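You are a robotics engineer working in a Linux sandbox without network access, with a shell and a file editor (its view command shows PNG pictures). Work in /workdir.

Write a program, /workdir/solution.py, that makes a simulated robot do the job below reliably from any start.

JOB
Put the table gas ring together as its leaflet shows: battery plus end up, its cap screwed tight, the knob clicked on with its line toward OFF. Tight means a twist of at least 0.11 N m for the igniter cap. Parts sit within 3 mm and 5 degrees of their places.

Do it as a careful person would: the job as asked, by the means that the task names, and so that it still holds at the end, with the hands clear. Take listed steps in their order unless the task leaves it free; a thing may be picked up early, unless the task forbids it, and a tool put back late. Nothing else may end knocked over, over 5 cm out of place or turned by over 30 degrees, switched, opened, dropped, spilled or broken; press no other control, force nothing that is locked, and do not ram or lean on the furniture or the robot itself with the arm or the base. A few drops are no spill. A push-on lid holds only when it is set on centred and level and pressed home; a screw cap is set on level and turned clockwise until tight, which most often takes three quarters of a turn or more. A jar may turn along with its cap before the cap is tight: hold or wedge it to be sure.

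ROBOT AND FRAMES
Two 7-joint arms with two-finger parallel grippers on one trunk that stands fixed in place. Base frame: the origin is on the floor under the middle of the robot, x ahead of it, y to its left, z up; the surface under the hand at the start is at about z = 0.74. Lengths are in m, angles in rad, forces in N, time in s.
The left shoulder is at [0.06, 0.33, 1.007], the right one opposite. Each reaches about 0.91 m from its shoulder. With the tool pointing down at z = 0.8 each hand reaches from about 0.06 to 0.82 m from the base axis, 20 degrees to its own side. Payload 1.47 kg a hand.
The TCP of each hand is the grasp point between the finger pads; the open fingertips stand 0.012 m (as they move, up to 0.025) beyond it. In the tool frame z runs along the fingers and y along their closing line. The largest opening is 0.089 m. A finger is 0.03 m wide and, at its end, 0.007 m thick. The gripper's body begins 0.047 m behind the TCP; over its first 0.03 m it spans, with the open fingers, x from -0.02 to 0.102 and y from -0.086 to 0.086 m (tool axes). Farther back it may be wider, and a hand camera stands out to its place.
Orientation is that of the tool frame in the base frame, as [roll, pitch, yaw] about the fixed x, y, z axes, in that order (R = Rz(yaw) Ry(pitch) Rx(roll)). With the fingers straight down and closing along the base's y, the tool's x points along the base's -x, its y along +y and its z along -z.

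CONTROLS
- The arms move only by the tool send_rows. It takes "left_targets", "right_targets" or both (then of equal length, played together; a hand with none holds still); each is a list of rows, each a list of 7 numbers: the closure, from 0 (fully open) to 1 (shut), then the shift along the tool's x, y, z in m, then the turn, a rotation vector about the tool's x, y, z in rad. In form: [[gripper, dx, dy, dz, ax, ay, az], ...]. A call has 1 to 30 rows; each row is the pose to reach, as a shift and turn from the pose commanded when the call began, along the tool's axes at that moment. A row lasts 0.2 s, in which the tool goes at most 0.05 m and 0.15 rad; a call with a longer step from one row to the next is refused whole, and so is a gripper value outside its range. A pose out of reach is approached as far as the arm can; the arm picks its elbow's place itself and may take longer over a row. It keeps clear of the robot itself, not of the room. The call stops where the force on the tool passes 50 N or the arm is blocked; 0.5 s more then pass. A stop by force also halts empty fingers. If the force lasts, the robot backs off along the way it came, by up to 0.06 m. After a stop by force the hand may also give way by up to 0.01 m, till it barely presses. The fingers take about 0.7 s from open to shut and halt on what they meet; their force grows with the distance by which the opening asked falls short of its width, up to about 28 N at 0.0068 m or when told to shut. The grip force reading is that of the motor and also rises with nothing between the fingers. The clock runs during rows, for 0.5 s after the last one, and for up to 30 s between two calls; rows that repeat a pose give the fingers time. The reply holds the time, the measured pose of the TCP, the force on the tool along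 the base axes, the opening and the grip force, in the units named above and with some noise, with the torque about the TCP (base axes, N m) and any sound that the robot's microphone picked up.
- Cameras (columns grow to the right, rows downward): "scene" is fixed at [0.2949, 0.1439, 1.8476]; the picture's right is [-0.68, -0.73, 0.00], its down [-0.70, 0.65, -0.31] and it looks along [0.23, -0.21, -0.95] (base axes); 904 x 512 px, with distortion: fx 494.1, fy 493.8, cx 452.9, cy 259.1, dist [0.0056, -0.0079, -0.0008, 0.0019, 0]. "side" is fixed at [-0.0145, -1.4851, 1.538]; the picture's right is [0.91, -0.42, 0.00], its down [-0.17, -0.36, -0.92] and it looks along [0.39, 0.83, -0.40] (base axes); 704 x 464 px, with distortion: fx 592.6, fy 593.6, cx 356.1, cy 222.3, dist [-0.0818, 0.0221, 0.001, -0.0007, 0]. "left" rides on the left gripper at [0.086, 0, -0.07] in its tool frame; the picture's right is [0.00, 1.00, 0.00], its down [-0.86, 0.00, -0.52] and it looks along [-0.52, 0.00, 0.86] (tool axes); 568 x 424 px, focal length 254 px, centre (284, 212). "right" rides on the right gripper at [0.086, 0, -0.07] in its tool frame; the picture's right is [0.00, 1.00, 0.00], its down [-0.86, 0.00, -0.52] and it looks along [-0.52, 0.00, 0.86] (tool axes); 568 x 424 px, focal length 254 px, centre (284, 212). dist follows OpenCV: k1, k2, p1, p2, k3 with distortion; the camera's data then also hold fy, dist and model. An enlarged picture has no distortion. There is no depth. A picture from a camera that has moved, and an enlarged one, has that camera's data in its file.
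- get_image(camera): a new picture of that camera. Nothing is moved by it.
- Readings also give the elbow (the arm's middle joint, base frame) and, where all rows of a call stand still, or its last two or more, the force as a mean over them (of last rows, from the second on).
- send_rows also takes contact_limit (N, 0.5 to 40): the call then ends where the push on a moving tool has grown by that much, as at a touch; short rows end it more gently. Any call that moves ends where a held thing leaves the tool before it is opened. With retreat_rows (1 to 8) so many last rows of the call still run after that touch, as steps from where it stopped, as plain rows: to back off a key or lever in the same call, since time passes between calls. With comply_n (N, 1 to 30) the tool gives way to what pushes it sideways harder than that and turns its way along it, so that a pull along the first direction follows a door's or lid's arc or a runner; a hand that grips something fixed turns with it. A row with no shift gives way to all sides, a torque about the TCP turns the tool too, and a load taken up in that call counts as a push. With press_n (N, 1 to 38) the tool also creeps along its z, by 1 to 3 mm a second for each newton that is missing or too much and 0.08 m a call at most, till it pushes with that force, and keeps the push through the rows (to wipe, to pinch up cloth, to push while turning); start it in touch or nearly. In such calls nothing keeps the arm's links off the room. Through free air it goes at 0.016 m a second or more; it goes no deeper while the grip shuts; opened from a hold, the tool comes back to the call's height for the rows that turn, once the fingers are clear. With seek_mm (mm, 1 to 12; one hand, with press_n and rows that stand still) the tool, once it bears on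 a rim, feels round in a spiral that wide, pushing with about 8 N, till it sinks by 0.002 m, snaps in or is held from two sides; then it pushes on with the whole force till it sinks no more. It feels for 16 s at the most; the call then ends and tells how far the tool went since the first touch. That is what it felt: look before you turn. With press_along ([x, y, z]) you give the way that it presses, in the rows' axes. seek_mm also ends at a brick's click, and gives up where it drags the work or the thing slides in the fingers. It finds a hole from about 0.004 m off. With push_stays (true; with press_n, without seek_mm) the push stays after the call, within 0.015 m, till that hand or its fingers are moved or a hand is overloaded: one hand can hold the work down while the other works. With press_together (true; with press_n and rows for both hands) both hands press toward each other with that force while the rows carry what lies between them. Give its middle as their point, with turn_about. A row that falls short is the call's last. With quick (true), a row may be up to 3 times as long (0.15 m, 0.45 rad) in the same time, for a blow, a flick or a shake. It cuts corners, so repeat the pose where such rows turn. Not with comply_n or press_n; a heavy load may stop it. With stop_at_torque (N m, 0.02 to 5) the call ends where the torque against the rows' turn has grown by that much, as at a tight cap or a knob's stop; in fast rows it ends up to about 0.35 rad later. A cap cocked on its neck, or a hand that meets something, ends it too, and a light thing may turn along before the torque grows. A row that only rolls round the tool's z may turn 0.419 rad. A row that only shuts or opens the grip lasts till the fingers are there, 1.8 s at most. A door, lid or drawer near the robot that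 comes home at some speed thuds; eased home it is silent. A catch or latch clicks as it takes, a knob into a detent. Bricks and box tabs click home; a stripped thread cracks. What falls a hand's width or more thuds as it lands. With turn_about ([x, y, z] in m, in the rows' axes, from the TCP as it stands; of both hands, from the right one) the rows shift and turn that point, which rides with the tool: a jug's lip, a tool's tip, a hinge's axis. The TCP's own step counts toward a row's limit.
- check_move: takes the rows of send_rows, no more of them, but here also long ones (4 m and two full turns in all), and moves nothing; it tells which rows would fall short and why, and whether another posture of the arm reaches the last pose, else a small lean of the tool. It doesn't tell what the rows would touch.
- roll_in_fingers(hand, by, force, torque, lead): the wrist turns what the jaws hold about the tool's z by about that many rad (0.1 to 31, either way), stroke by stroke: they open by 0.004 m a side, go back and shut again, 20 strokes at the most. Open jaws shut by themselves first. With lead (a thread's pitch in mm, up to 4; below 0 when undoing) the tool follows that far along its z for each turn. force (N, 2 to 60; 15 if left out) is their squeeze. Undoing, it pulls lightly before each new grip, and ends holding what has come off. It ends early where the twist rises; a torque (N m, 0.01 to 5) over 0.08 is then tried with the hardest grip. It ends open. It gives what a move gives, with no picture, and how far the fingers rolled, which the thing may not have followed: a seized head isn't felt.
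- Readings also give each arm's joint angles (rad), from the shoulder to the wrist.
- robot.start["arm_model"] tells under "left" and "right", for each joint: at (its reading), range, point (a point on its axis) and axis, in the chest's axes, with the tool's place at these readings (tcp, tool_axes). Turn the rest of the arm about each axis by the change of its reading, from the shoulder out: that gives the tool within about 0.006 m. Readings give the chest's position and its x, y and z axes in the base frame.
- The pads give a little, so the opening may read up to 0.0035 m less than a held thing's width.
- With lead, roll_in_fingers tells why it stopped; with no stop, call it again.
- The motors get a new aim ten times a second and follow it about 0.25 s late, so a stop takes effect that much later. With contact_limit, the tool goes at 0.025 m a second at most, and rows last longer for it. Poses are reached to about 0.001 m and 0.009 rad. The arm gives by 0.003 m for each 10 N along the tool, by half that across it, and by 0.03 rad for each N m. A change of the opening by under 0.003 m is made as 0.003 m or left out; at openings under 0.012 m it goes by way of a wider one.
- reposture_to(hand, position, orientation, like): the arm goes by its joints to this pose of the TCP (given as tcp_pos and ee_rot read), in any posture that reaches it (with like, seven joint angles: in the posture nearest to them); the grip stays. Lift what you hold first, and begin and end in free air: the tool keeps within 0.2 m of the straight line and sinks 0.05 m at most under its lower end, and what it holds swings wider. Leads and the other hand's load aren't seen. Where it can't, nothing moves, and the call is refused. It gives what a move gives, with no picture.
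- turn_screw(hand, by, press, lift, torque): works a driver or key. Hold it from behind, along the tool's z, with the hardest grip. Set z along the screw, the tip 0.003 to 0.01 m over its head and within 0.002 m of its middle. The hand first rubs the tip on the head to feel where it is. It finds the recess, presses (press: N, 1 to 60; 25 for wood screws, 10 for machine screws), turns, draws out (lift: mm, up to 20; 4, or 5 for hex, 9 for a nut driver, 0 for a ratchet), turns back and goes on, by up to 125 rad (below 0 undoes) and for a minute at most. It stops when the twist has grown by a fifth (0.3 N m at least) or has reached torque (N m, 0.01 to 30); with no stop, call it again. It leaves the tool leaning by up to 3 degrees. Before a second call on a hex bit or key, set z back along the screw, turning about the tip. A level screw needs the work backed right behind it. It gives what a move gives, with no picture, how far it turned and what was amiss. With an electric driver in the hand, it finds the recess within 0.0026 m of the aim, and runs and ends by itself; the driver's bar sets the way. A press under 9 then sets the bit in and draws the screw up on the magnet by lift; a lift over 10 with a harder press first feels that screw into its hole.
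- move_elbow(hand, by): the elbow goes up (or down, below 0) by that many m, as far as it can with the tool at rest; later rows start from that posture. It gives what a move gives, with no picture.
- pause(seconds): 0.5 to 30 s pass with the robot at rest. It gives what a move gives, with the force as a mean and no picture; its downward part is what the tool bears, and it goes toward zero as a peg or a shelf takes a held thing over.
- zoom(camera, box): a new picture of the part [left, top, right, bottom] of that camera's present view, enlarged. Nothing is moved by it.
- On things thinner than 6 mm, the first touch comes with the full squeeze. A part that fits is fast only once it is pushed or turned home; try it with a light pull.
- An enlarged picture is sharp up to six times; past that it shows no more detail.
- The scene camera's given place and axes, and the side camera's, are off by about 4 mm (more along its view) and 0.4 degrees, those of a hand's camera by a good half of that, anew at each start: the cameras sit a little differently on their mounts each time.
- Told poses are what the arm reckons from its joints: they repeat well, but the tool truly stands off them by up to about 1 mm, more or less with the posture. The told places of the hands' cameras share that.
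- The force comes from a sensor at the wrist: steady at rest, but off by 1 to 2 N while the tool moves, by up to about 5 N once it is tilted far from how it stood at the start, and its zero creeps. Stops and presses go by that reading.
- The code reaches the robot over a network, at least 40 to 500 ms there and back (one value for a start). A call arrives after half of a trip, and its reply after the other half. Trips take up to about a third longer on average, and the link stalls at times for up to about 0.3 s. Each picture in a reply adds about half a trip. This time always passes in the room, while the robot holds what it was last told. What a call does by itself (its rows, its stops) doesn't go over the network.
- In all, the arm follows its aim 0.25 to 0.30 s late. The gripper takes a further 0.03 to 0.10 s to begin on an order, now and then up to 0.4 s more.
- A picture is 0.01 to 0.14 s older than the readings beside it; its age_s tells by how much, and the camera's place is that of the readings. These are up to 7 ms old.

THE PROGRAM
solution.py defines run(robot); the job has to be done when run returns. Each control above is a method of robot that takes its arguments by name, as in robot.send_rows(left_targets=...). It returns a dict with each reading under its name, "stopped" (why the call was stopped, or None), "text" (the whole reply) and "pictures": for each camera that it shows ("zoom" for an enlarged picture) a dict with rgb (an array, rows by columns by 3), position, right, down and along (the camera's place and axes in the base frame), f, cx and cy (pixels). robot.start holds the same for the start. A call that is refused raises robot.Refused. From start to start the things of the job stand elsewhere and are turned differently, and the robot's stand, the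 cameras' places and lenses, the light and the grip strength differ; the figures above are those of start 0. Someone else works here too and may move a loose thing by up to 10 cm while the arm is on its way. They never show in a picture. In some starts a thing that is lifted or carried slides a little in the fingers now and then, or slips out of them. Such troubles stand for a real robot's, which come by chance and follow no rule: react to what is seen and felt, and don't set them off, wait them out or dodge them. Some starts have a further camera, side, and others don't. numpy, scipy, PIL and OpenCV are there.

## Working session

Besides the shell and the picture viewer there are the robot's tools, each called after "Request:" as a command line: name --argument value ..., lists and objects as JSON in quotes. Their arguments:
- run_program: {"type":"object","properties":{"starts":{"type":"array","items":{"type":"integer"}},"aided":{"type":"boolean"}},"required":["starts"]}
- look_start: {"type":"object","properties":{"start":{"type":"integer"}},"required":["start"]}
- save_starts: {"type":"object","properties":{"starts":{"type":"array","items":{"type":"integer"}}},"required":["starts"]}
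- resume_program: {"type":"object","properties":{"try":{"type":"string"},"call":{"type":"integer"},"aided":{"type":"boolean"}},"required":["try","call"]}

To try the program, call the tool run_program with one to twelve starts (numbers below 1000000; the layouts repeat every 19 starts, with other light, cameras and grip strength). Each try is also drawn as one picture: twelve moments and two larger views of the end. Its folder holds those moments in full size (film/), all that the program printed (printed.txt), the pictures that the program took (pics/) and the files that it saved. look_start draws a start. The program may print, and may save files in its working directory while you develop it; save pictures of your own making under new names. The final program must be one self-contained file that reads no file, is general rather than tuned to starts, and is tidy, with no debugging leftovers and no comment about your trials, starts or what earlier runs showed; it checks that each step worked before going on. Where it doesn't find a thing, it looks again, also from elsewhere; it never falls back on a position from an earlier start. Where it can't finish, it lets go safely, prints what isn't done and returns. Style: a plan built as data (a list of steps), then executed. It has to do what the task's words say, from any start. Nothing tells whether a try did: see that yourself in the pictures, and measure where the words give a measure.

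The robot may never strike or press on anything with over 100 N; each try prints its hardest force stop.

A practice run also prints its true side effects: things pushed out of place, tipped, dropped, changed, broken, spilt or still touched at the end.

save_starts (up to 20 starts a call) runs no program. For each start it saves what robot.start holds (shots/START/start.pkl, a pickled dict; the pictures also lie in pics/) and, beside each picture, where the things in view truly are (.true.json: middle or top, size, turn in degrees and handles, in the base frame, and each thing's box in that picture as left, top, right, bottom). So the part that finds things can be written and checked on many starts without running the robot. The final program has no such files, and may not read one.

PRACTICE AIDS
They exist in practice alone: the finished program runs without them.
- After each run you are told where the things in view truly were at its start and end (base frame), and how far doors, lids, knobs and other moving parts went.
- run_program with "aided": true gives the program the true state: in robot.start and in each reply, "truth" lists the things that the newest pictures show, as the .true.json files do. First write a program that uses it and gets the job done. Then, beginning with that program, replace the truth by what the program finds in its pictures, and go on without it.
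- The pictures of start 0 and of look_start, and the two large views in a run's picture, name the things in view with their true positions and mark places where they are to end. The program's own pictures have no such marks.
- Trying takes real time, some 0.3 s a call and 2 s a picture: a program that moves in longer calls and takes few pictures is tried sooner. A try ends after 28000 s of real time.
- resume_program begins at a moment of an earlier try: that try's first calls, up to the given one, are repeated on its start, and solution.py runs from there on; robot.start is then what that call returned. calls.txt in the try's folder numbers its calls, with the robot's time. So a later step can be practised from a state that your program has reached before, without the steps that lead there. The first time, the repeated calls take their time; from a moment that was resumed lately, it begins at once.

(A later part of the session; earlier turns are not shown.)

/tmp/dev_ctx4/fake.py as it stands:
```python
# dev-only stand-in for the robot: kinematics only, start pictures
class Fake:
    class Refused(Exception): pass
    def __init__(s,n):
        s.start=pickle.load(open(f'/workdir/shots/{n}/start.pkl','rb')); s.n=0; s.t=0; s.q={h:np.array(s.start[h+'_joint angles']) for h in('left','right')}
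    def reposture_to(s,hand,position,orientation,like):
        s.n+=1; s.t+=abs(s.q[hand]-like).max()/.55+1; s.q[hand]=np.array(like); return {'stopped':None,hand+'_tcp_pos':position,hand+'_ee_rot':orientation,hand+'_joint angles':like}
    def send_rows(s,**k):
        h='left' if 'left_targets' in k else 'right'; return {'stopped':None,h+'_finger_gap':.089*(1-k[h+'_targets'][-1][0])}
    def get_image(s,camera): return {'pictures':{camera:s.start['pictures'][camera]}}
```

```bash
cd /workdir && cat dev/32_hand.py dev/60_handle.py
```

```text
# ---------------------------------------------------------------- one arm and its gripper

class Trouble(Exception):
    """Something didn't come out as it should."""


class Refusal(Trouble):
    """An arm won't make a move."""


class Hand:
    def __init__(self, robot, side, readings):
        self.robot, self.side, self.readings = robot, side, readings
        self.chain = Chain(readings["arm_model"][side], pose(readings["chest position"], np.transpose(readings["chest axes"])))
        self.aim, self.closure = self.measured(), 1 - self.gap / WIDEST
        self.post = None  # "rest" or "watch" while the hand stands at such a place
        self.held, self.held_gap = None, 0.0  # the part between the fingers, placed in the tool's frame
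        self.first_view = View(readings["pictures"][side], None, CAMERA, self.gap)
        self.mount, self.tone = mount_of(self.first_view), self.first_view.tone

    def reading(self, name):
        return np.array(self.readings[f"{self.side}_{name}"])

    @property
    def joints(self):
        return self.reading("joint angles")

    @property
    def gap(self):
        return float(self.reading("finger_gap"))

    @property
    def gripper(self):
        return Thing(gripper(round(self.gap, 3)), self.measured())

    @property
    def load(self):
        """The held part, in the base frame."""
        return self.held.moved(self.measured() @ self.held.at)

    def measured(self):
        return pose(self.reading("tcp_pos"), Rotation.from_euler("xyz", self.reading("ee_rot")).as_matrix())

    def call(self, control, target=None, **arguments):
        """Runs a control that should end at `target`; tells why it stopped early, if it did."""
        try:
            reply = getattr(self.robot, control)(**arguments)
        except self.robot.Refused as refusal:
            raise Refusal(f"the {self.side} arm refused: {refusal}") from None
        self.readings.update(reply)
        self.aim = self.measured() if reply["stopped"] or target is None else target
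        self.post = None
        if self.held and (self.gap < 0.4 * self.held_gap or "left the tool" in (reply["stopped"] or "")):
            name, self.held = self.held.name, None
            raise Trouble(f"the {name} slipped out of the fingers")
        return reply["stopped"]

    def glide(self, target, pace=0.015, rest=0, **options):
        """Moves the tool along a straight line, by `pace` a row, and stays there for `rest` rows."""
        step = inverse(self.aim) @ target
        twist = np.r_[step[:3, 3], turn_vector(step[:3, :3])]
        count = int(np.clip(np.ceil(max(np.linalg.norm(twist[:3]) / pace, np.linalg.norm(twist[3:]) / 0.08)), 1, 30 - rest))
        rows = [[float(self.closure), *(twist * min(k / count, 1)).tolist()] for k in range(1, count + rest + 1)]
        return self.call("send_rows", target, **{f"{self.side}_targets": rows}, **options)

    def rise(self, height, **options):
        stopped = self.glide(shifted(self.aim, UP * height), **options)
        if np.linalg.norm(self.measured()[:3, 3] - self.aim[:3, 3]) > 2 * MM:
            self.aim = self.measured()
        return stopped

    def open_to(self, gap):
        closure = float(np.clip(1 - gap / WIDEST, 0, 1))
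        if closure != self.closure:
            self.closure = closure
            self.glide(self.aim)

    def roll(self, angle, torque, lead):
        """Turns what is between the fingers, stroke by stroke, until that twist is reached."""
        stopped = self.call("roll_in_fingers", hand=self.side, by=angle, force=20, torque=torque, lead=lead)
        self.closure = 1 - self.gap / WIDEST
        return stopped

    def swing(self, target, joints):
        """Goes by the joints to a pose, in the posture given; in two halves if the arm finds no way in one."""
        try:
            return self.call("reposture_to", target, hand=self.side, position=target[:3, 3].tolist(), like=joints.tolist(),
                             orientation=Rotation.from_matrix(target[:3, :3]).as_euler("xyz").tolist())
        except Refusal:
            if abs(joints - self.joints).max() < 0.3:
                raise
        halfway = (self.joints + joints) / 2
        return self.swing(self.chain.forward(halfway[None])[0][0], halfway) or self.swing(target, joints)

    def look(self, points=None):
        """A new picture: the whole view, or an enlarged one that frames these points."""
        if points is None:
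            return View(self.robot.get_image(camera=self.side)["pictures"][self.side], self.tone, self.mount, self.gap)
        lens, local = self.first_view, carry(inverse(self.aim @ self.mount), points)
        pixels = np.clip(lens.f * local[:, :2] / np.maximum(local[:, 2:], 0.01) + lens.centre, 0, lens.size)
        low, high = pixels.min(axis=0), pixels.max(axis=0)
        half = lens.size / 2 * np.clip(((high - low + 36) / lens.size).max(), 1 / 5, 0.95)
        middle = np.clip((low + high) / 2, half, lens.size - half)
        reply = self.robot.zoom(camera=self.side, box=np.r_[middle - half, middle + half].tolist())
        return View(reply["pictures"]["zoom"], self.tone, self.mount, self.gap)


# ---------------------------------------------------------------- taking parts up and setting them down

TOUCH = 5.0  # N
# How far a held part may sit from where it was last seen: as it was gripped, and after it has slid.
AS_GRIPPED = np.array([0.6 * MM, 0.4 * MM, 0.6 * MM, 0.008, 0.01, 0.006])
SLID = np.array([5 * MM, 0.5 * MM, 7 * MM, 0.02, 0.15, 0.015])
BETWEEN_PADS = np.array([1, 0.1, 1, 0.05, 1, 0.05])  # what is gripped across its middle stays centred and square to the pads


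def surroundings(thing, margin):
    """Points that frame the thing with a margin."""
    return np.vstack([carry(thing.at, thing.shape.points), thing.middle + np.vstack([np.eye(3), -np.eye(3)]) * margin])


class Handler(Chooser):
    """Takes parts up and sets them down, looking before each move and checking after it."""

    def __init__(self, robot):
        super().__init__(robot)
        self.worker = None  # the hand that last went for a part

    def reach_for(self, hand, part, grip, take):
        """Brings the open fingers down round the part, aiming by a picture from above it."""
        self.park(self.partner(hand))
        self.worker = hand
        self.go(hand, shifted(take.tool, UP * take.rise), take.joints)
        hand.open_to(grip.width + APPROACH)
        part.at = take.tool @ inverse(grip.tool)
        self.bench.review(hand.look(), part)
        tool = part.at @ grip.tool
        hand.glide(shifted(tool, UP * take.rise))
        if hand.glide(tool, contact_limit=TOUCH) and hand.aim[2, 3] > tool[2, 3] + 1.5 * MM:
            raise Trouble(f"the fingers met something on their way to the {part.name}")

    def shut_on(self, hand, part, grip):
        hand.open_to(0)
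        if not max(grip.width - 5 * MM, 0.5 * MM) < hand.gap < grip.width + 3 * MM:
            raise Trouble(f"the fingers missed the {part.name}")

    def pick(self, hand, part, grip, take):
        """Grips the part and draws it up, along its own axis if it stands in something."""
        self.reach_for(hand, part, grip, take)
        self.shut_on(hand, part, grip)
        self.bench.loose.remove(part)
        hand.held, hand.held_gap = part.moved(inverse(hand.aim) @ part.at), hand.gap
        axis = part.at[:3, 2] if part.at[2, 2] > 0.99 else UP
        if hand.glide(shifted(hand.aim, axis * 0.025), pace=0.008) or hand.rise(take.rise - 0.025):
            raise Trouble(f"the {part.name} is caught")

    def access_with_load(self, hand, goal):
        return self.access(hand, goal.poses @ inverse(hand.held.at), hand.held_gap + RELEASE, goal.entry + 0.035,
                           self.bench.relief(), 0.15, 1.25)

    def bring(self, hand, goal):
        """Carries the held part to above its goal; tells the pose that it is to have there."""
        over = self.access_with_load(hand, goal)
        if over.cost == np.inf:
            raise Trouble(f"the {hand.held.name} can't be set down as it is held")
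        self.go(hand, shifted(over.tool, UP * over.rise), over.joints)
        return over.tool @ hand.held.at

    def post_watcher(self, hand, target):
        """Has the other hand look at the seat from the side."""
        point = target[:3, 3] + UP * (KINDS[hand.held.name].entry + 8) * MM
        own_sight = unit(point - carry(hand.aim, CAMERA[:3, 3]))

        def dislike(rays):
            if hand.held.name == "pot support":
                return 6 * (1 - abs(rays @ target[:3, 1]))
            return 2 * abs(rays @ own_sight) + 1.5 * ramp(abs(rays @ hand.aim[:3, 1]), 0.35, 0.8) - 2 * rays[:, 2]

        watcher = self.partner(hand)
        if self.turn_camera(watcher, point, (0.28, 0.35, 0.44), dislike):
            watcher.post = "watch"

    def observe(self, hand, part):
        """Pictures of the part by the hand and by its watcher, each placed by the gas ring in it."""
        views, watcher = [hand.look(surroundings(part, 0.1))], self.partner(hand)
        if not self.bench.register(views[0], [part]):
            raise Trouble("the gas ring is not where it was")
        if watcher.post == "watch":
            view = watcher.look(surroundings(part.moved(shifted(part.at, -0.02 * UP)), 0.09))
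            if self.bench.register(view, [part, hand.gripper]):
                views.append(view)
        return views

    def measure_held(self, hand, target):
        """Measures how the part sits between the fingers; tells where its seat is as the arm reckons."""
        views = self.observe(hand, hand.load)
        tool, play = views[0].tool, BETWEEN_PADS if abs(hand.held.middle[1]) < 0.03 else 1
        found = near_or_far(hand.held.moved(tool @ hand.held.at), views, self.bench.things + [hand.gripper],
                            AS_GRIPPED * play, SLID * play, tool)
        if found.score < 0.6 * GOOD:
            raise Trouble(f"the {hand.held.name} sits askew in the fingers")
        hand.held = found.thing.moved(inverse(tool) @ found.thing.at)
        return pose(carry(hand.measured() @ inverse(tool), target[:3, 3]), target[:3, :3])

    def line_up(self, hand, target, height):
        """Steers the held part to this height over its seat; tells where that is as the arm reckons."""
        for _ in range(4):
            seat = self.measure_held(hand, target)
            wanted = shifted(seat, UP * height)
            if np.linalg.norm(twist_between(hand.aim @ hand.held.at, wanted) * (1, 1, 0.5, 0.05, 0.05, 0.05)) < 1.5 * MM:
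                break
            if hand.glide(wanted @ inverse(hand.held.at), pace=0.008, contact_limit=TOUCH):
                raise Trouble(f"the {hand.held.name} met something over its seat")
        return seat

    def lower(self, hand, target, force=TOUCH):
        """Lets the held part down until it bears on something; tells how far it still is above the target."""
        hand.glide(shifted(target, UP * -force * 0.5 * MM) @ inverse(hand.held.at), pace=0.003, contact_limit=force)
        return hand.load.at[2, 3] - target[2, 3]

    def feel_in(self, hand):
        """Searches for the opening by touch, and pushes the part in."""
        hand.glide(hand.aim, rest=2, press_n=8, seek_mm=3, press_along=(-hand.aim[2, :3]).tolist())
        hand.aim = hand.measured()

    def set_in(self, hand, goal):
        """Puts the held part into its seat, without letting go; tells its pose there."""
        target = self.bring(hand, goal)
        self.post_watcher(hand, target)
        entered = max(2.5 * MM, goal.entry - 6 * MM)
        for attempt in range(4):
            seat = self.line_up(hand, target, goal.entry + 6 * MM)
            lacking = self.lower(hand, seat)
            if lacking > entered and attempt % 2:
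                self.feel_in(hand)
            elif 3 * MM < lacking < entered:
                self.lower(hand, seat, 12)
            seat = self.measure_held(hand, target)
            off = hand.load.at[:3, 3] - seat[:3, 3]
            if np.hypot(*off[:2]) < 4.5 * MM and off[2] < (entered if attempt > 1 else min(entered, 4 * MM)):
                return target
            hand.rise(goal.entry + 10 * MM - off[2], pace=0.005)
        raise Trouble(f"the {hand.held.name} doesn't go into its seat")

    def open_and_rise(self, hand):
        hand.open_to(hand.gap + RELEASE)
        hand.rise(0.05, pace=0.01)

    def let_go(self, hand, at):
        """Leaves the held part, which is then taken to lie loose at this pose."""
        part, hand.held = hand.held.moved(at), None
        self.bench.loose.append(part)
        self.open_and_rise(hand)
        return part

    def set_down(self, hand, goal):
        target = self.bring(hand, goal)
        self.lower(hand, target)
        self.let_go(hand, target)

    def confirm(self, hand, part):
        """Checks in pictures that a part lies at the pose that it is taken to have; tells where it lies."""
        bench = self.bench
        group = bench.loose if part in bench.loose else bench.fitted
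        group.remove(part)
        views = self.observe(hand, part)
        spread = FREELY * (1, 1, 1, 1, 1, not KINDS[part.name].round)
        found = near_or_far(part, views, bench.things + [hand.gripper], spread / 4, spread)
        if found.score < 0.75 * GOOD or not lies_at(found.thing, part.at):
            bench.loose.append(found.thing)
            raise Trouble(f"the {part.name} doesn't lie as it should")
        bench.fitted.append(found.thing)

    def put_aside(self, hand):
        """Sets the held part down on a bare place, on one of the sides that it can lie on, or else the way up that it is."""
        kind, relief = KINDS[hand.held.name], self.bench.relief()
        spots = self.free_spots(kind.shape.radius + 0.015, relief, 3) or self.free_spots(0, relief, 1)
        for up in kind.ups + [hand.load.at[2, :3]]:
            poses = [at for rest in rests_of(kind.shape, [up], [1 if kind.round and abs(up[2]) == 1 else 12]) for spot in spots
                     for at in variants(kind, shifted(rest, spot))]
            goal = Goal(np.array(poses), 0.015, False, False)
            if self.access_with_load(hand, goal).cost < np.inf:
                return self.set_down(hand, goal)
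        raise Trouble(f"there is no place for the {hand.held.name}")

    def take_hold(self, name):
        """Brings a hand's open fingers straight down round a part that is in its seat; tells the hand, part and grip."""
        kind, part = KINDS[name], next(thing for thing in self.bench.fitted if thing.name == name)
        part.at = self.bench.stove.at @ kind.seats[0]
        relief = self.bench.relief(part)
        options = [(self.access(hand, variants(kind, part.at) @ grip.tool, grip.width + APPROACH, 0.05, relief, 0.1), hand, grip)
                   for grip in grips(kind, [], True) if grip.tool[2, 2] < -0.999 for hand in self.hands]
        take, hand, grip = min(options, key=lambda option: option[0].cost + option[2].cost + 0.5 * (option[1] is not self.worker))
        if take.cost == np.inf:
            raise Trouble(f"no hand gets at the {name}")
        self.reach_for(hand, part, grip, take)
        return hand, part, grip
```

```bash
cd /workdir && cat dev/50_work.py dev/16_kinds.py; cat tmp/f.py; grep -B6 -A6 REFUSED runs/021_start56/log.txt | cut -c1-420
```

```text
# ---------------------------------------------------------------- moving about and looking

# Where each hand's camera is aimed to look the table over: so far from its front edge and from its left end.
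OUTLOOKS = {"left": [(0.15, 0.16), (0.42, 0.18), (0.42, 0.45), (0.15, 0.42)],
            "right": [(0.15, 0.68), (0.45, 0.7), (0.42, 0.92), (0.15, 0.92)]}


class Robot:
    """Both arms, and the bench as they know it."""

    def __init__(self, robot):
        readings = dict(robot.start)
        self.robot, self.hands = robot, [Hand(robot, side, readings) for side in ("left", "right")]
        overview = View(robot.start["pictures"]["scene"])
        self.scene_tone = overview.tone
        self.bench = Bench([hand.first_view for hand in self.hands] + [overview])
        self.rests = {hand: self.resting_place(hand) for hand in self.hands}

    def partner(self, hand):
        return self.hands[hand is self.hands[0]]

    def partner_balls(self, hand, resting=False):
        """Balls that cover the other arm, with room for it to go down with what it holds."""
        other = self.partner(hand)
        centres, radii, _ = arm_balls(other.chain, (self.rests[other][1] if resting else other.joints)[None])
        if other.held and not resting:
            return np.vstack([centres[0], centres[0] - 0.05 * UP]), np.tile(radii, 2)
        return centres[0], radii

    def resting_place(self, hand):
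        """A pose and posture out of the other arm's way."""
        places = [(x, hand.chain.side * y, 1.13) for x in (0.3, 0.34, 0.38) for y in (0.45, 0.35, 0.28, 0.22, 0.16)]
        targets = np.array([pose(place, pointing_down(yaw, 0)) for place in places for yaw in (1.2, 2.2, 4.2)])
        joints, cost = stances(hand.chain, targets, np.zeros(len(targets)), self.bench.relief(), self.partner_balls(hand))
        best = np.argmin(cost - 6 * abs(targets[:, 1, 3]) + 3 * targets[:, 0, 3] + 2 * abs(joints[:, 2]))
        return targets[best], joints[best]

    def way(self, hand, target, joints):
        load, other = gripper_skin(hand.gap), self.partner(hand)
        if hand.held:
            load = np.vstack([load, carry(hand.held.at, skin(hand.held.shape, 8 * MM))])
        relief = self.bench.relief(plus=[other.load] if other.held else [])
        return route(hand.chain, hand.joints, target, joints, load, relief, self.partner_balls(hand))

    def follow(self, hand, way):
        if way is None:
            raise Trouble(f"the {hand.side} hand has no free way")
        for at, posture in way:
            stopped = hand.swing(at, posture)
            if stopped:
                raise Trouble(f"the {hand.side} hand was stopped: {stopped}")

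    def go(self, hand, target, joints):
        self.follow(hand, self.way(hand, target, joints))

    def park(self, hand):
        if hand.post != "rest":
            self.go(hand, *self.rests[hand])
            hand.post = "rest"

    def turn_camera(self, hand, point, distances, dislike):
        """Takes the hand to where its camera sees the point, if it can; `dislike` rates the lines of sight."""
        relief, (centres, radii) = self.bench.relief(), self.partner_balls(hand)
        sight = CAMERA[:3, :3] @ unit([0, -0.18, 1])
        targets = np.array([pose(point - axes @ (sight * distance + CAMERA[:3, 3]), axes) for distance in distances
                            for axes in (pointing_down(yaw, pitch) for yaw in np.arange(0, 6.2, 0.35)
                                         for pitch in (-0.25, 0, 0.3, 0.55, 0.8))])
        lines = point + (carry_all(targets, CAMERA[None, :3, 3]) - point) * np.linspace(0.2, 1, 40)[:, None]
        passing = np.linalg.norm(lines[:, 6:, None] - centres[:len(Chain.BALLS) + 2], axis=3) - radii[:len(Chain.BALLS) + 2]
        in_sight = (relief.headroom(lines, Relief.TIGHT) > 0) & (passing.min(axis=(1, 2)) > 0)
        targets = targets[in_sight & (relief.headroom(carry_all(targets, gripper_skin(hand.gap)), Relief.WIDE) > 0.03)]
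        if len(targets):
            joints, cost = stances(hand.chain, targets, np.zeros(len(targets)), relief, (centres, radii))
            cost = cost + dislike(targets[:, :3, :3] @ sight) + 0.25 * abs(joints - hand.joints).max(axis=1)
            for best in np.argsort(cost)[:min(4, np.sum(cost < np.inf))]:
                way = self.way(hand, targets[best], joints[best])
                if way:
                    self.follow(hand, way)
                    return True
        return False

    def look_round(self, point, radius, phase=0.0):
        """Pictures of a place from four sides."""
        hand, views = self.hands[int(point[1] < 0)], []
        self.park(self.partner(hand))
        for side in phase + np.radians([45, 135, 225, 315]):
            wanted = turn(UP * side) @ unit([1, 0, -1.2])
            if self.turn_camera(hand, point, (0.3, 0.38), lambda rays: 4 * np.linalg.norm(rays - wanted, axis=1)):
                views.append(hand.look(point + radius * np.vstack([np.eye(3), -np.eye(3)])))
        return views

    def look_over(self, hand, side_step):
        """Pictures from above of the hand's half of the table."""
        bench, views = self.bench, []
        self.park(self.partner(hand))
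        for ahead, aside in OUTLOOKS[hand.side]:
            point = np.array([bench.front + ahead + side_step, bench.wall - aside - side_step, TABLE_Z])
            if self.turn_camera(hand, point, (0.4,), lambda rays: 3 * (1 + rays[:, 2])):
                hand.open_to(WIDEST)
                views.append(hand.look())
        return views

    def true_up(self, hand, views):
        """Corrects how the hand's camera is turned on its mount, by the gas ring in its pictures."""
        stove, turns, weights = self.bench.stove, [np.zeros(3)], [50]
        for view in views:
            found = match(stove, [view], [], [0.3 * MM] * 3 + [0.006] * 3, view.tool)
            turns.append(turn_vector((inverse(view.tool) @ stove.at @ inverse(found.thing.at) @ view.tool)[:3, :3]))
            weights.append(found.seen * (found.score > GOOD))
        hand.mount = pose(axes=turn(np.average(turns, axis=0, weights=weights))) @ hand.mount
        for view in views:
            view.eye, view.mount = view.tool @ hand.mount, hand.mount

    def survey(self, attempt, fallen=None, spot=None):
        """Looks over the whole table, and round the spot where a part may have fallen; from elsewhere too if one is missing."""
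        views = []
        for look in (2 * attempt, 2 * attempt + 1):
            halves = [self.look_over(hand, (0, -0.06, 0.04, -0.03, 0.07)[look % 5]) for hand in self.hands]
            views += halves[0] + halves[1]
            if look == 0:
                self.bench.find_stove(views)
                for hand, half in zip(self.hands, halves):
                    self.true_up(hand, half)
            if fallen:
                views += self.look_round(np.r_[spot[:2], TABLE_Z + 0.06], 0.15, 0.6 * look)
            overview = View(self.robot.get_image(camera="scene")["pictures"]["scene"], self.scene_tone)
            self.bench.take_stock(views + [overview], fallen, spot)
            if not self.bench.missing():
                return

# A pinch: the plane midway between the pads (its y is their closing line), the points in it that they should cover,
# the width between them, and the height on the part below which they may not reach when it is in its seat.
Pinch = namedtuple("Pinch", "frame points width floor cost")
# A kind of part: `entry` is how far above its seat it first meets it, `ups` are the sides on which it can lie.
Kind = namedtuple("Kind", "shape round seats entry pinches ups")


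def pinch(width, xs, zs, floor, frame=np.eye(4), cost=0.0):
    points = [(x, z) for x in np.linspace(*xs, 5) for z in np.linspace(*zs, 7)]
    return Pinch(frame, np.unique(points, axis=0) * MM, width * MM, floor * MM, cost)


def seat(height, at=(0, 0)):
    return [pose(np.r_[at, height] * MM)]


QUARTER = pose(axes=turn(UP * np.pi / 2))
PAN_WALL = pose((0, 75.4 * MM, 0), turn(X_AXIS * np.radians(-10.3)))
KINDS = {
    "drip pan": Kind(PAN, True, seat(55.4), 4, [pinch(4, (0, 0), (4, 16), 4.8, PAN_WALL)], [UP, -UP]),
    "burner body": Kind(BODY, True, seat(60.5), 17, [pinch(58, (0, 0), (20, 29.5), 8)], [UP, -UP, unit([19.6, 0, 8.1]), X_AXIS]),
    "flame ring": Kind(FLAME_RING, True, seat(90.4), 7, [pinch(58, (0, 0), (1, 14.5), 2)], [UP, X_AXIS]),
    "black cap": Kind(BURNER_CAP, True, seat(99.5), 6, [pinch(57, (0, 0), (6, 13.5), 7.6)], [UP, -UP, X_AXIS]),
    "crown": Kind(CROWN, True, seat(104.5), 10, [pinch(26.8, (0, 0), (10.5, 19), 11.7)], [UP, -UP, X_AXIS, unit([9.1, 0, 5.5])]),
    "wind shield": Kind(SHIELD, True, seat(58.4), 5, [pinch(4, (0, 0), (25, 39), 10, pose((0, 56 * MM, 0)))], [UP, X_AXIS]),
    "pot support": Kind(SUPPORT, False, SOCKETS, 18,
                        [pinch(8, (-24, 0), (65, 78), 25), pinch(14, (-3, 3), (28, 40), 100, QUARTER, 1),
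                         *[pinch(66.8, (face, 4 * face), (71, 74), 40, shifted(QUARTER, -26.4 * MM * X_AXIS), 2) for face in (-1, 1)]],
                        [unit([71.5, 0, 53.8]), Y_AXIS, -Y_AXIS]),
    "battery": Kind(BATTERY, True, seat(55.8, TUBE_AT), 33, [pinch(14.2, (0, 0), (37, 48), 35)], [UP, -UP, X_AXIS]),
    "igniter cap": Kind(IGNITER_CAP, True, seat(78, TUBE_AT), 10, [pinch(30.4, (0, 0), (16, 33), 2)], [X_AXIS, UP, -UP]),
    "knob": Kind(KNOB, False, seat(59, SHAFT_AT), 10,
                 [pinch(12, (-10, 10), (18, 26), 16.5), pinch(37.6, (0, 0), (2, 12), 2, QUARTER, 1.5)], [UP, Y_AXIS, -Y_AXIS, X_AXIS, -X_AXIS, unit([0, 13.8, -13]), unit([0, -13.8, -13]), -UP]),
}
exec(open('/workdir/dev/fake.py').read())
for a in sys.argv[1:]:
    run,k,name=a.split(':'); name=next(n for n in KINDS if name in n)
    r,F=from_run(run,k); B=F.bench; B.loose=[settled(t) if t.name in KINDS else t for t in B.loose]
    step=[s for s in PLAN if s.part==name and s.action is Fitter.fit][-1]; t0=time.time()
    for i in range(3):
        if not F.is_done(step): play(r,F,[step])
    print(a,F.is_done(step),f'{time.time()-t0:.0f}s',' '.join(r.notes))
[423]      see23x1 wind shield 0.4 191 moved [-0.5  0.5  0.3 -0.1 -0.1 -1.9] ERR [1.3 1.7 0.3] tilt 0/0.1
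[425]   #168 send l [387.  315.2 855. ] F [-0.2  0.  -0.1] g 44.7  
[429]   #169 send l [387.5 316.  770.7] F [ 0.  -0.1 -0.1] g 44.7 {'contact_limit': 5.0} 
[431]   #170 send l [387.4 316.1 770.9] F [ 0.  -0.1  0. ] g 30.7  
[432]   #171 send l [387.  316.  795.9] F [ 0.3 -0.1  0. ] g 30.7  
[434]   #172 send l [387.8 316.  855.9] F [ 0.3 -0.2 -0.3] g 30.7  
[434] REFUSED reposture_to it found no way there; nothing moved {'position': [0.637, 0.021, 0.893], 'like': [0.184, 0.795, 0.0, 1.359, 1.086, 1.35, -2.12], 'orientation': [-3.142, -1.047, -1.833]} from ([0.3878, 0.316, 0.8559], [-3.141, 0.523, 1.658], [-0.22, -0.22, -0.024, 2.662, 0.668, 0.909, 0.941])
[434] TROUBLE the left arm refused: it found no way there; nothing moved
[438]   #173 repo l [554.1 198.8 896.1] F [ 0.3 -0.1  0.1] g 30.7  
[440]   #174 repo l [637.9  21.2 893.5] F [ 0.1 -0.1 -0.2] g 30.7  
[445]   #175 repo r [ 583.5 -283.3 1022.7] F [-0.4 -0.5 -0.4] g 88.9  
[445]      see24x1 gas ring 0.81 85 moved [-0.2 -0.   1.6 -0.  -0.   0. ] ERR [-9.9  0.   1.7] tilt 0/0.0
[445]      see25x1 gas ring 0.68 271 moved [-0.6 -1.9 -1.4 -0.2 -0.2  0. ] ERR [-10.4  -1.8  -1.3] tilt 0/0.0
```

```bash
cd /workdir && cat dev/fake.py && cat dev/40_bench.py
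```

```text
# dev-only: kinematic stand-in for the robot; vision is replaced by the truth
exec(open('/workdir/dev/sv.py').read())
class Fake:
    class Refused(Exception): pass
    def __init__(s,n):
        s.start=pickle.load(open(f'/workdir/shots/{n}/start.pkl','rb')); s.t=0; s.q={h:np.array(s.start[h+'_joint angles']) for h in('left','right')}; s.gap={h:.0888 for h in s.q}; s.width=0; s.worst=1
    def state(s,h):
        ch=s.F.hands[h=='right'].chain; T=ch.forward(s.q[h][None])[0][0]
        c,r,_=arm_balls(ch,s.q[h][None]); g=s.wall+.048*ramp(s.front-c[0,:,0]-r,.04,.08)-c[0,:,1]-r; s.worst=min(s.worst,g.min())
        if g.min()<.018 and (not s.notes or 'ball' not in s.notes[-1]): s.notes.append(f'(ball{g.argmin()} {g.min():.3f} {sys._getframe(1).f_code.co_name[:4]})')
        return {'stopped':None,'text':'snap','fingers rolled':12,h+'_tcp_pos':T[:3,3],h+'_ee_rot':Rotation.from_matrix(T[:3,:3]).as_euler('xyz'),h+'_joint angles':s.q[h],h+'_finger_gap':s.gap[h]}
    def reposture_to(s,hand,position,orientation,like):
        s.t+=abs(s.q[hand]-like).max()/.55+1; s.q[hand]=np.array(like); return s.state(hand)
    def send_rows(s,**k):
        h='left' if 'left_targets' in k else 'right'; H=s.F.hands[h=='right']; rows=k[h+'_targets']; s.t+=.2*len(rows)+.7
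        for r in rows:
            q,ok=H.chain.solve(s.q[h][None],(H.aim@pose(r[1:4],turn(r[4:])))[None],6); s.q[h]=q[0]
        if not ok[0] or H.chain.slack(q)[0]<0: s.notes.append('ROWSHORT')
        s.gap[h]=s.width if rows[-1][0]==1 else .089*(1-rows[-1][0]); return s.state(h)
    def roll_in_fingers(s,hand,**k): return {**s.state(hand),'stopped':'torque asked for'}
    def get_image(s,camera): return {'pictures':{camera:s.start['pictures'][camera]}}
Hand.look=lambda s,*a:None
Bench.review=lambda *a:None
Bench.take_stock=lambda *a:None
Bench.register=lambda *a:False
Robot.survey=lambda s,*a:[s.look_over(h,0) for h in s.hands]
Handler.measure_held=lambda s,hand,target:target
def _confirm(s,hand,part): s.bench.loose.remove(part); s.bench.fitted.append(part)
Handler.confirm=_confirm
_shut=Handler.shut_on
def shut_on(s,hand,part,grip): s.robot.width=grip.width; _shut(s,hand,part,grip)
Handler.shut_on=shut_on
_choose=Chooser.choose
def choose(s,name):
    l=_choose(s,name); s.robot.notes.append('none' if l.hand is None else f"{name.split()[-1][:4]}{'' if l.goal.final else '*'}:{l.hand.side[0]}{l.cost:.1f}/{int(np.degrees(np.arccos(-l.take.tool[2,2].clip(-1,1))))}"); return l
Chooser.choose=choose
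_follow=Robot.follow
def follow(s,hand,way):
    if way and hand.held:
        z=max(at[2,3] for at,_ in way)
        if z>1.0: s.robot.notes.append(f'(high {z:.2f})')
    _follow(s,hand,way)
Robot.follow=follow
_rw=roundabout_way
def roundabout_way(*a):
    t=time.time(); w=_rw(*a); NOTES.extend(['(rrt failed)']*(w is None)); return w
NOTES=[]
_turn=Robot.turn_camera
def turn_camera(s,hand,*a):
    r=_turn(s,hand,*a)
    if not r: s.robot.notes.append(f'(nocam {hand.side[0]})')
    return r
Robot.turn_camera=turn_camera
_at0,_,_clutter0,_=pickle.load(open('/workdir/runs/016_start0/bench1.pkl','rb'))
def setup(n):
    r=Fake(n); NOTES.clear(); r.notes=NOTES; F=r.F=Fitter(r); B=F.bench; S=stove(n); r.front,r.wall=S[0]-.261,S[1]+.42
    B.stove=B.stove.moved(pose([S[0]-.011,S[1]+.03,.74])); B.loose=[t for t in truths(n) if t.name!='gas ring']
    sup=[t for t in B.loose if t.name=='pot support']
    if not any(t.name=='block' for t in B.loose) and len(sup)==4:
        ax=turn(UP*heading(sup[0].at[:3,0])); B.loose.append(Thing(BLOCK,pose(np.mean([t.at[:3,3] for t in sup],0)-ax@(.023,0,.0095),ax),'block'))
    d=np.round((B.stove.at[:2,3]-_at0[:2,3])/.002).astype(int); c=_clutter0.copy(); c[Relief.GRID.x<.15]=0
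    B.clutter=np.roll(c,d,(0,1)); B.clutter[Relief.GRID.x<r.front]=0; B.clutter[np.ix_(Relief.GRID.x < 0.15, abs(Relief.GRID.y) < 0.42)] = 0.28
    return r,F
def play(r,F,plan=PLAN):
    for step in plan:
        try:
            if not F.is_done(step): step.action(F,step.part)
        except Trouble as e:
            r.notes.append(f'!!{step.part}: {e}')
            return
if __name__=='__main__' and sys.argv[0].endswith('fake.py'):
    for n in map(int,sys.argv[1:]):
        t0=time.time(); r,F=setup(n)
        try: F.survey(0); play(r,F); F.clear_off()
        except Trouble as e: r.notes.append(f'!!!{e}')
        print(n,f'{time.time()-t0:.0f}s t{r.t:.0f} wall{F.bench.wall-r.wall:.3f} room{r.worst:.3f}',' '.join(r.notes),flush=True)
def from_run(run,k):
    SH={n:k.shape for n,k in KINDS.items()}; SH.update({'block':BLOCK,'cell stand':CELL_STAND,'gas ring':STOVE})
    n=int(run.split('start')[1])%19; r,F=setup(n); B=F.bench
    at,loose,B.clutter,fitted=pickle.load(open(f'/workdir/runs/{run}/bench{k}.pkl','rb')); B.front,B.back,B.wall=pickle.load(open(f'/workdir/runs/{run}/stock{k}.pkl','rb'))['edges']
    B.stove=B.stove.moved(at); B.loose=[Thing(SH[n],a,n) for n,a in loose]; B.fitted=[Thing(SH[n],a,n) for n,a in fitted]
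    return r,F
def relief_pic(B,mark=None):
    m=np.clip((np.maximum(B.clutter,Relief.GRID.heights(B.things)))/.12,0,1)**.5; im=np.dstack([m*255]*3).astype(np.uint8); im[...,2]=np.where(B.clutter>0,255,im[...,2])
    if mark is not None: i,j=Relief.GRID.index(mark); cv2.circle(im,(int(j),int(i)),16,(0,255,0),1)
    return im[::-1,::-1][100:,80:-80].copy()


# ---------------------------------------------------------------- what is on the table

GOOD = 0.33  # the least share of a thing's edges that the pictures have to show
FREELY = np.array([3 * MM, 3 * MM, 3 * MM, 0.06, 0.06, 0.06])
HOUSING_MIDDLE, HOUSING_HALF = np.array([0, -30, 20]) * MM, np.array([90, 125, 29]) * MM
IN_SLOT = pose(axes=turn(-0.045 * Y_AXIS))  # a pot support leans toward its arm


def spun(thing, angle):
    """The thing turned about the vertical through its middle."""
    return thing.moved(pose(thing.middle, turn(UP * angle)) @ shifted(thing.at, -thing.middle))


def heights_of(thing):
    return carry(thing.at, thing.shape.points)[:, 2]


def settled(part):
    """The part laid flat on the table or the gas ring's top where it nearly lies so, and at any rate not in the table."""
    kind, lowest = KINDS[part.name], heights_of(part).min()
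    at = level_spin(part.at) if kind.round else part.at
    up = max(kind.ups, key=lambda up: up @ at[2, :3])
    level = min((TABLE_Z, TABLE_Z + PLATE_Z * MM), key=lambda level: abs(level - lowest))
    if up @ at[2, :3] > 0.993 and abs(level - lowest) < 6 * MM:
        part = part.moved(pose(part.middle, turn(np.cross(at[:3, :3] @ up, UP))) @ shifted(at, -part.middle))
        return part.moved(shifted(part.at, UP * (level - heights_of(part).min())))
    return part.moved(shifted(part.at, UP * max(TABLE_Z - lowest, 0)))


def is_spinless(thing):
    """Whether the thing looks the same however it is turned about the vertical."""
    return thing.name in KINDS and KINDS[thing.name].round and abs(thing.at[2, 2]) > 0.995


def overlap(a, b):
    """Whether two things stand in one another's place."""
    points, others = (carry(thing.at, skin(thing.shape, 4 * MM)) for thing in (a, b))
    return np.mean(cKDTree(others).query(points, distance_upper_bound=4 * MM)[0] < 1) > 0.15


def lies_at(part, at):
    """Whether the part has this pose, as nearly as a seat holds it."""
    angle = np.linalg.norm(twist_between(part.at, at)[3:])
    if KINDS[part.name].round:
        angle = np.arccos(np.clip(part.at[:3, 2] @ at[:3, 2], -1, 1))
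    return np.linalg.norm(part.at[:3, 3] - at[:3, 3]) < 2.8 * MM and angle < 0.08


def near_or_far(thing, views, others, near, far, frame=None):
    """The match close to where the thing is expected, unless one farther off is clearly better."""
    close, wide = (match(thing, views, others, spread, frame) for spread in (near, far))
    if wide.score < 1.15 * close.score + 0.02:
        return close
    return match(wide.thing, views, others, far / 3, frame)


class Bench:
    """The gas ring, the parts that are in it, the loose things round it and the room that they leave."""

    def __init__(self, views):
        self.front, self.back, self.wall = Survey(views, [], Grid(6 * MM)).table_edges()
        self.stove, self.loose, self.fitted = None, [], []
        self.find_stove(views)
        self.map_clutter(views)

    @property
    def things(self):
        return [self.stove] + self.fitted + self.loose

    def others(self, thing):
        return [other for other in self.things if other is not thing]

    def relief(self, without=None, plus=()):
        return Relief(self.clutter, self.others(without) + list(plus), (self.front, self.back, self.wall))

    def on_top(self, grid, margin):
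        return ((grid.x > self.front + margin) & (grid.x < self.back - margin))[:, None] & (grid.y < self.wall - margin)

    def free_seats(self, name):
        return [at for at in (self.stove.at @ seat for seat in KINDS[name].seats)
                if not any(part.name == name and np.linalg.norm(part.at[:3, 3] - at[:3, 3]) < 0.02 for part in self.fitted)]

    def missing(self):
        """The names of the parts that are neither in their seats nor known to lie about."""
        return [name for name in KINDS
                for _ in range(len(self.free_seats(name)) - sum(thing.name == name for thing in self.loose))]

    def plausibility(self, found):
        """Less than 1 for a match that is far from the work, rests on few edges or lies within the gas ring."""
        inside = abs(carry(inverse(self.stove.at) @ found.thing.at, found.thing.shape.points) - HOUSING_MIDDLE) < HOUSING_HALF
        far = ramp(np.linalg.norm(found.thing.middle - self.stove.middle), 0.55, 0.75)
        return (1 - 0.4 * far) * ramp(found.seen, 10, 70) * (not inside.all(axis=1).any())

    def best(self, guesses, views, spread):
        """The guesses, each laid onto the pictures of the hands' cameras, best first."""
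        close, found = [view for view in views if view.mount is not None], []
        for guess in guesses:
            entry = match(guess, close, [] if guess.shape is STOVE else self.things, spread)
            found.append(entry if guess.shape is STOVE else entry._replace(score=entry.score * self.plausibility(entry)))
        return sorted(found, key=lambda entry: -entry.score)

    def find_stove(self, views):
        survey = Survey(views, [], Grid(6 * MM))
        guesses = [Thing(STOVE, at, "gas ring") for at in
                   survey.candidates(STOVE, rests_of(STOVE, [UP], [48]), 4, self.on_top(survey.grid, 0.05))]
        guesses += [spun(guess, np.pi) for guess in guesses] + [self.stove] * bool(self.stove)
        found = self.best(guesses, views, on_table(6 * MM, 0.06))
        if not found or found[0].score < GOOD:
            raise Trouble("the gas ring is not in sight")
        self.move_stove(self.best([found[0].thing], views, on_table(2 * MM, 0.01))[0].thing.at)

    def move_stove(self, at):
        """Sets the gas ring, with all that is in it, level on the table under this pose of it."""
        top = carry(at, (0, 0, PLATE_Z * MM))
        at = pose((*top[:2], TABLE_Z), turn(UP * heading(at[:3, 0])))
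        self.fitted = [part.moved(at @ inverse(self.stove.at) @ part.at) for part in self.fitted]
        self.stove = Thing(STOVE, at, "gas ring")

    def register(self, view, in_front=()):
        """Corrects the camera's place by the gas ring in its picture; tells whether that shows."""
        spread = [2 * MM] * 3 + [0.004] * 3 if view.mount is not None else [6 * MM] * 3 + [0.007] * 3
        found = match(self.stove, [view], self.loose + list(in_front), spread, view.eye, self.fitted)
        if found.score < 0.75 * GOOD or found.seen < 25:
            return False
        view.eye = self.stove.at @ inverse(found.thing.at) @ view.eye
        return True

    def review(self, view, part):
        """Sets the part to where this picture shows it, and checks that the things round it are still there."""
        found = match(part, [view], self.others(part), on_table(4 * MM, 0 if is_spinless(part) else 0.08))
        if found.score < 0.8 * GOOD:
            raise Trouble(f"the {part.name} is not where it was")
        part.at = found.thing.at
        for other in self.loose:
            if other.name in KINDS and other is not part and np.linalg.norm(other.middle - part.middle) < 0.2:
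                _, score, seen = match(other, [view], self.others(other), on_table(3 * MM, 0.05))
                if seen > 40 and score < 0.4 * GOOD:
                    raise Trouble(f"the {other.name} is not where it was")

    def map_clutter(self, views):
        for view in views:
            if view.mount is None:
                self.register(view)
        survey = Survey(views, self.things, Grid(4 * MM))
        known = cv2.dilate(survey.grid.heights(self.things), np.ones((9, 9), np.uint8)) > 0
        heights = survey.clutter(self.on_top(survey.grid, 0.015) & ~known)
        self.clutter = cv2.resize(heights, Relief.GRID.shape[::-1], interpolation=cv2.INTER_NEAREST)
        self.clutter[np.ix_(Relief.GRID.x < 0.15, abs(Relief.GRID.y) < 0.42)] = 0.28  # the robot's own trunk

    def search(self, survey, name, shape, rests, count):
        """Places on the table where the pictures show this shape in one of these rests, best first."""
        guesses = [Thing(shape, at, name) for at in survey.candidates(shape, rests, count, self.on_top(survey.grid, 0))]
        guesses += [spun(guess, np.pi) for guess in guesses if not is_spinless(guess)]
        return self.best(guesses, survey.views, on_table(3 * MM, 0.15))

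    def search_sides(self, survey, name, ups):
        """Places where the pictures show this part lying on the table with one of these sides up."""
        kind, found = KINDS[name], []
        for up in ups:
            yaws = 1 if kind.round and abs(up[2]) == 1 else 12 if kind.shape.radius < 0.04 else 36
            found += self.search(survey, name, kind.shape, rests_of(kind.shape, [up], [yaws]), 4 if yaws == 1 else 12)
        return found

    def search_fallen(self, views, name, spot):
        """Poses near the spot in which the pictures show this part lying on anything, in any way."""
        kind = KINDS[name]
        half = 0.17 + kind.shape.radius
        survey = Survey(views, self.things, Grid(4 * MM, spot[:2] - half, spot[:2] + half), see_over=True)
        guesses = [Thing(kind.shape, at, name) for at in survey.landings(kind.shape, attitudes_of(kind), 8)]
        guesses += [Thing(kind.shape, shifted(at, UP * height), name) for at in self.free_seats(name)
                    for height in np.arange(0, kind.entry, 7) * MM if np.linalg.norm(at[:2, 3] - spot[:2]) < half]
        found = self.best(guesses, views, FREELY * (1, 1, 1, 2, 2, 2))
        return self.best([entry.thing for entry in found[:4]], views, FREELY / 2)

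    def admit(self, found, least=GOOD):
        """Takes the best of these matches for the missing parts, as far as they don't stand in each other's place."""
        for thing, score, _ in sorted(found, key=lambda entry: -entry.score):
            parts = [other for other in self.loose if other.name in KINDS]
            if thing.name in self.missing() and score > least and not any(overlap(thing, other) for other in parts):
                if any(lies_at(thing, at) for at in self.free_seats(thing.name)):
                    self.fitted.append(thing)
                else:
                    self.loose.append(settled(thing))

    def find_block(self, survey, earlier):
        """Finds the drying block, by the pot supports in it or where it was; gives matches for supports in its slots."""
        rests = [pose(axes=turn(UP * yaw)) @ pose(SLOTS[0][2, 3] * UP) @ IN_SLOT for yaw in np.radians(np.arange(0, 360, 10))]
        standing = self.search(survey, "pot support", SUPPORT, rests, 12) if "pot support" in self.missing() else []
        standing = [entry for entry in standing if entry.score > 0.7 * GOOD]

        def tenants(block):
            return [next((entry for entry in standing if np.linalg.norm(twist_between(entry.thing.at, at) * (1, 1, 1, 0, 0, 0.05)) < 0.015),
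                         None) for at in block.at @ SLOTS]

        def votes(block):
            return sum(entry.score for entry in tenants(block) if entry)

        def centred(block):
            pairs = [(entry.thing.at, slot) for entry, slot in zip(tenants(block), SLOTS) if entry]
            axes = turn(UP * heading(sum(at[:3, 0] for at, _ in pairs)))
            return block.moved(pose(np.mean([at[:3, 3] - axes @ slot[:3, 3] for at, slot in pairs], axis=0), axes))

        guesses = [Thing(BLOCK, entry.thing.at @ inverse(slot @ IN_SLOT), "block") for entry in standing for slot in SLOTS]
        guesses = earlier + [centred(block) for block in sorted(guesses, key=votes)[-12:]]
        found = max(self.best(guesses, survey.views, on_table(MM, 0.02)), key=lambda entry: 1.5 * entry.score + votes(entry.thing), default=None)
        if found is None or found.score + votes(found.thing) < 0.3 * GOOD:
            return []
        self.loose.append(found.thing)
        slots = [Thing(SUPPORT, at @ IN_SLOT, "pot support") for at in found.thing.at @ SLOTS]
        return self.best(slots, survey.views, on_table(2 * MM, 0.03))

    def take_stock(self, views, fallen=None, spot=None):
        """Finds the gas ring, the holders and the parts anew; the part named may have fallen near the spot."""
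        close, earlier, self.loose = [view for view in views if view.mount is not None], self.loose, []
        self.find_stove(views)
        survey = Survey(close, self.things, Grid(3 * MM))
        found = self.best([thing for thing in earlier if thing.name in KINDS], close, FREELY / 2)
        for name in set(self.missing()) - {"pot support"}:
            found += self.search_sides(survey, name, KINDS[name].ups[:1])
        self.admit([entry for entry in found if entry.thing.name not in (fallen, "pot support")])
        slots = self.find_block(survey, [thing for thing in earlier if thing.name == "block"])
        self.admit(slots[:self.missing().count("pot support") - (fallen == "pot support")], 0.8 * GOOD)
        for name in sorted(set(self.missing()), key=lambda name: (name != fallen, name)):
            guesses = [entry for entry in found + slots if entry.thing.name == name]
            guesses += self.search_sides(Survey(close, self.things, Grid(3 * MM)), name, KINDS[name].ups)
            for place in [spot] * (name == fallen) + [thing.middle for thing in earlier if thing.name == name][:1] + [self.stove.middle]:
                if name in self.missing():
                    self.admit(guesses + self.search_fallen(close, name, place))
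        stands = self.search(Survey(close, self.things, Grid(3 * MM)), "cell stand", CELL_STAND, rests_of(CELL_STAND, [UP], [12]), 12)
        self.loose += [stand.thing for stand in stands[:1] if stand.score > 0.8 * GOOD]
        self.map_clutter(views)
```

```bash
cd /workdir && grep -n -A28 "LEG battery right 0.3" runs/021_start58/log.txt | sed -n '30,60p' | cut -c1-200; echo ....; grep -B42 "met something over its seat" runs/021_start58/log.txt | cut -c1-200 | grep -v "gas ring"
```

```text
--
102:[255] LEG battery right 0.3 tilt 0 w 0.014199999999999999 final [631. -44. 796.] 1 s
103-[258]   #106 repo r [422.8  78.2 852.4] F [ 0.1 -0.3  0. ] g 22.8  
104-[261]   #107 repo r [432.   86.2 865.6] F [-0.4 -0.3 -0.5] g 22.8  
105-[262]   #108 send r [432.1  86.4 865.5] F [-0.3 -0.4 -0.5] g 28.1  
106-[262]      see9x1 battery 0.74 77 moved [-1.2 -0.9 -0.   0.   0.  -0. ] ERR [-0.2  0.1 -0.1] tilt 0/0.0
107-[262]      see10x1 black cap 0.57 80 moved [ 0.8  0.6 -0.   0.  -0.   0.2] ERR [ 0.3 -0.1  0.5] tilt 0/0.0
108-[262]      see11x1 igniter cap 0.63 63 moved [ 0.2 -0.5 -0.   0.  -0.  -2.8] ERR [ 1.1 -1.2  0.2] tilt 89/90.0
109-[264]   #110 send r [430.8  85.5 865.3] F [ 0.   0.  -0.7] g 28.1  
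110-[267]   #111 send r [430.6  85.2 799.9] F [ 0.1 -0.4 -0.4] g 28.1 {'contact_limit': 5.0} 
111-[269]   #112 send r [430.6  85.2 800.2] F [-0.1 -0.4 -0.2] g 13.9  
112-[270]   #113 send r [430.9  85.3 825.2] F [-0.1 -0.3 -0.6] g 0.0  stopped in row 4 (right hand): the held thing left the tool
113-[270] TROUBLE the battery slipped out of the fingers
114-[272]   #114 send r [431.   85.3 825.4] F [-0.3 -0.3 -0.7] g 10.0  
115-[274]   #115 send r [430.5  85.4 874.8] F [ 0.1 -0.4 -0.8] g 10.0  
116-[276]   #116 repo r [ 385.6 -182.8 1002.4] F [ 0.4  0.1 -0.3] g 10.0  
117-[280]   #117 repo r [ 339.6 -450.2 1130.4] F [-0.2 -0.1 -0.6] g 10.0  
118-[282]   #118 repo l [ 524.8  191.8 1045.1] F [ 0.3  0.1 -0.6] g 88.8  
119-[285]   #120 repo l [629.6 150.  969.8] F [ 0.   0.2 -0.2] g 88.8  
120-[288]   #122 repo l [ 679.3  -49.7 1013.3] F [ 0.1  0.1 -0.1] g 88.8  
121-[291]   #124 repo l [ 568.7   -7.2 1047.7] F [ 0.4  0.1 -0.4] g 88.8  
122-[295]   #126 repo l [ 435.   171.6 1089.6] F [ 0.   0.2 -0.5] g 88.8  
123-[296]   #127 repo l [ 300.2  349.7 1130.3] F [ 0.5  0.3 -0.4] g 88.8  
124-[298]   #128 repo r [ 544.2 -296.4 1047.9] F [ 0.  -0.7  0. ] g 10.0  
125-[300]   #129 send r [ 544.  -297.3 1048. ] F [-0.1 -0.5 -0.4] g 88.8  
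126-[303]   #131 repo r [ 717.7 -252.  1013.3] F [-0.1 -0.4 -0.3] g 88.8  
127-[305]   #133 repo r [ 712.4 -431.2 1013.1] F [ 0.4 -0.5 -0.8] g 88.8  
128-[308]   #135 repo r [ 550.5 -539.4 1048.7] F [-0.5 -0.4 -0.1] g 88.8  
129-[310]   #137 repo r [ 339.8 -450.1 1130.3] F [-0.3 -0.5 -0.5] g 88.8  
130-[313]   #138 repo l [ 407.6  217.4 1062.4] F [ 0.3  0.5 -0.5] g 88.8  
--
....
[488]   #221 repo l [ 533.5  126.3 1057.2] F [ 0.3 -0.1 -0.8] g 88.8  
[488] STOCK missing [] 35 s fitted 1 flame r [461, -187, 748] 1.00; knob [548, -216, 754] 1.00; burner  [427, -284, 758] 1.00; black c [395, -81, 748] 1.00; drip pa [662, 332, 749] 1.00; crown [448, -
[488] LEG igniter cap left 7.5 tilt 60 w 0.0304 station [446. 238. 755.] 7 s
[523]   #224 repo l [391.2  88.8 841.9] F [-1.1  0.  -0.1] g 88.8  
[524]   #225 send l [391.4  88.9 842. ] F [-1.2 -0.1 -0.2] g 44.9  
[524]      see32x1 igniter cap 0.59 97 moved [ 0.4 -0.1 -0.   0.  -0.  -0. ] ERR [ 0.  -0.6  0.3] tilt 0/180.0
[526]   #227 send l [391.4  89.  842. ] F [-1.1 -0.1 -0.1] g 44.9  
[530]   #228 send l [391.2  89.  767.6] F [-0.7  0.1  0. ] g 44.9 {'contact_limit': 5.0} 
[532]   #229 send l [391.   89.  767.8] F [-0.9 -0.1  0.2] g 30.7  
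[533]   #230 send l [391.   89.7 792.2] F [-0.7  0.2 -0.5] g 30.7  
[535]   #231 send l [391.5  89.3 841.6] F [-0.8  0.1 -0.5] g 30.7  
[540]   #232 repo l [433.9 238.2 805.9] F [ 0.2 -0.4 -1.1] g 30.7  
[544]   #233 send l [433.3 237.7 771.9] F [0.2 0.2 0.2] g 30.7 {'contact_limit': 5.0} stopped in row 13 (left hand): TOUCH; the commanded pose now lies on the row's line, as far along as the tool got
[544]      lacking 0.9
[545]   #234 send l [433.3 237.7 771.9] F [ 0.2  0.  -0.3] g 39.6  
[547]   #235 send l [433.2 238.1 821.8] F [ 0.5 -0.4 -0.9] g 39.6  
[547] LEG igniter cap right 3.7 tilt 45 w 0.0304 final [632. -44. 818.] 1 s
[551]   #236 repo l [265.1  14.5 994.1] F [ 0.5 -0.3 -1. ] g 39.6  
[554]   #237 repo l [ 300.2  349.6 1130.2] F [ 0.2  0.2 -0.3] g 39.6  
[557]   #238 repo r [ 358.6 -277.4 1061.1] F [-0.4 -0.7 -1. ] g 88.3  
[559]   #239 repo r [ 377.6 -105.7  992.6] F [ 0.  -0.6 -0.7] g 88.3  
[561]   #240 repo r [395.   66.3 923.4] F [-0.4 -0.2 -0.9] g 88.3  
[563]   #241 repo r [414.  238.4 855. ] F [ 0.1 -0.4 -0.9] g 88.3  
[564]   #242 send r [413.7 238.1 854.9] F [-0.1 -0.5 -0.9] g 43.9  
[564]      see34x1 igniter cap 0.67 87 moved [-2.7  0.  -0.  -0.   0.   0.9] ERR [-2.7 -0.3  0.2] tilt 90/90.0
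[564]      see35x1 wind shield 0.52 360 moved [ 1.4  0.3 -0.   0.   0.  -0.6] ERR [ 0.  -0.3 -0. ] tilt 0/0.0
[566]   #244 send r [411.  237.7 854.7] F [-0.6 -0.8 -1. ] g 43.9  
[570]   #245 send r [411.3 237.5 770.7] F [-0.1 -0.2 -0.8] g 43.9 {'contact_limit': 5.0} 
[572]   #246 send r [411.1 237.4 770. ] F [-0.1 -0.3 -0.6] g 30.7  
[573]   #247 send r [411.  238.  795.2] F [ 0.  -0.1 -1.2] g 30.7  
[575]   #248 send r [410.9 237.4 854.8] F [ 0.  -0.3 -1.3] g 30.7  
[577]   #249 repo r [465.1 163.3 864.6] F [-0.2 -0.3 -1.4] g 30.7  
[579]   #250 repo r [519.7  89.8 874.8] F [-0.3 -0.4 -0.2] g 30.7  
[580]   #251 repo r [573.7  15.7 885.2] F [-0.4  0.  -0.8] g 30.4  
[582]   #252 repo r [627.9 -57.7 895.8] F [-0.4 -0.4 -0.6] g 30.4  
[586]   #253 repo l [ 456.2  208.5 1100.1] F [-0.1  0.4 -0.3] g 39.6  
[589]   #254 repo l [ 611.8   67.4 1069.9] F [ 0.4  0.1 -0.2] g 39.6  
[589]      see38x2 igniter cap 0.35 238 moved [-0.2 -0.8 -1.2 -0.1  0.  -0. ] ERR [-0.1 -0.4  3.4] tilt 179/0.0
[589]      see39x2 igniter cap 0.38 228 moved [-0.  -0.2 -1.   2.4 -0.6 -0. ] ERR [-0.2 -0.6  3.5] tilt 179/0.0
[592]   #257 send r [629.3 -57.1 882.4] F [-0.7 -0.1 -0.3] g 30.4 {'contact_limit': 5.0} stopped in row 4 (right hand): TOUCH; the commanded pose now lies on the row's line, as far along as the tool g
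[592] TROUBLE the igniter cap met something over its seat
```

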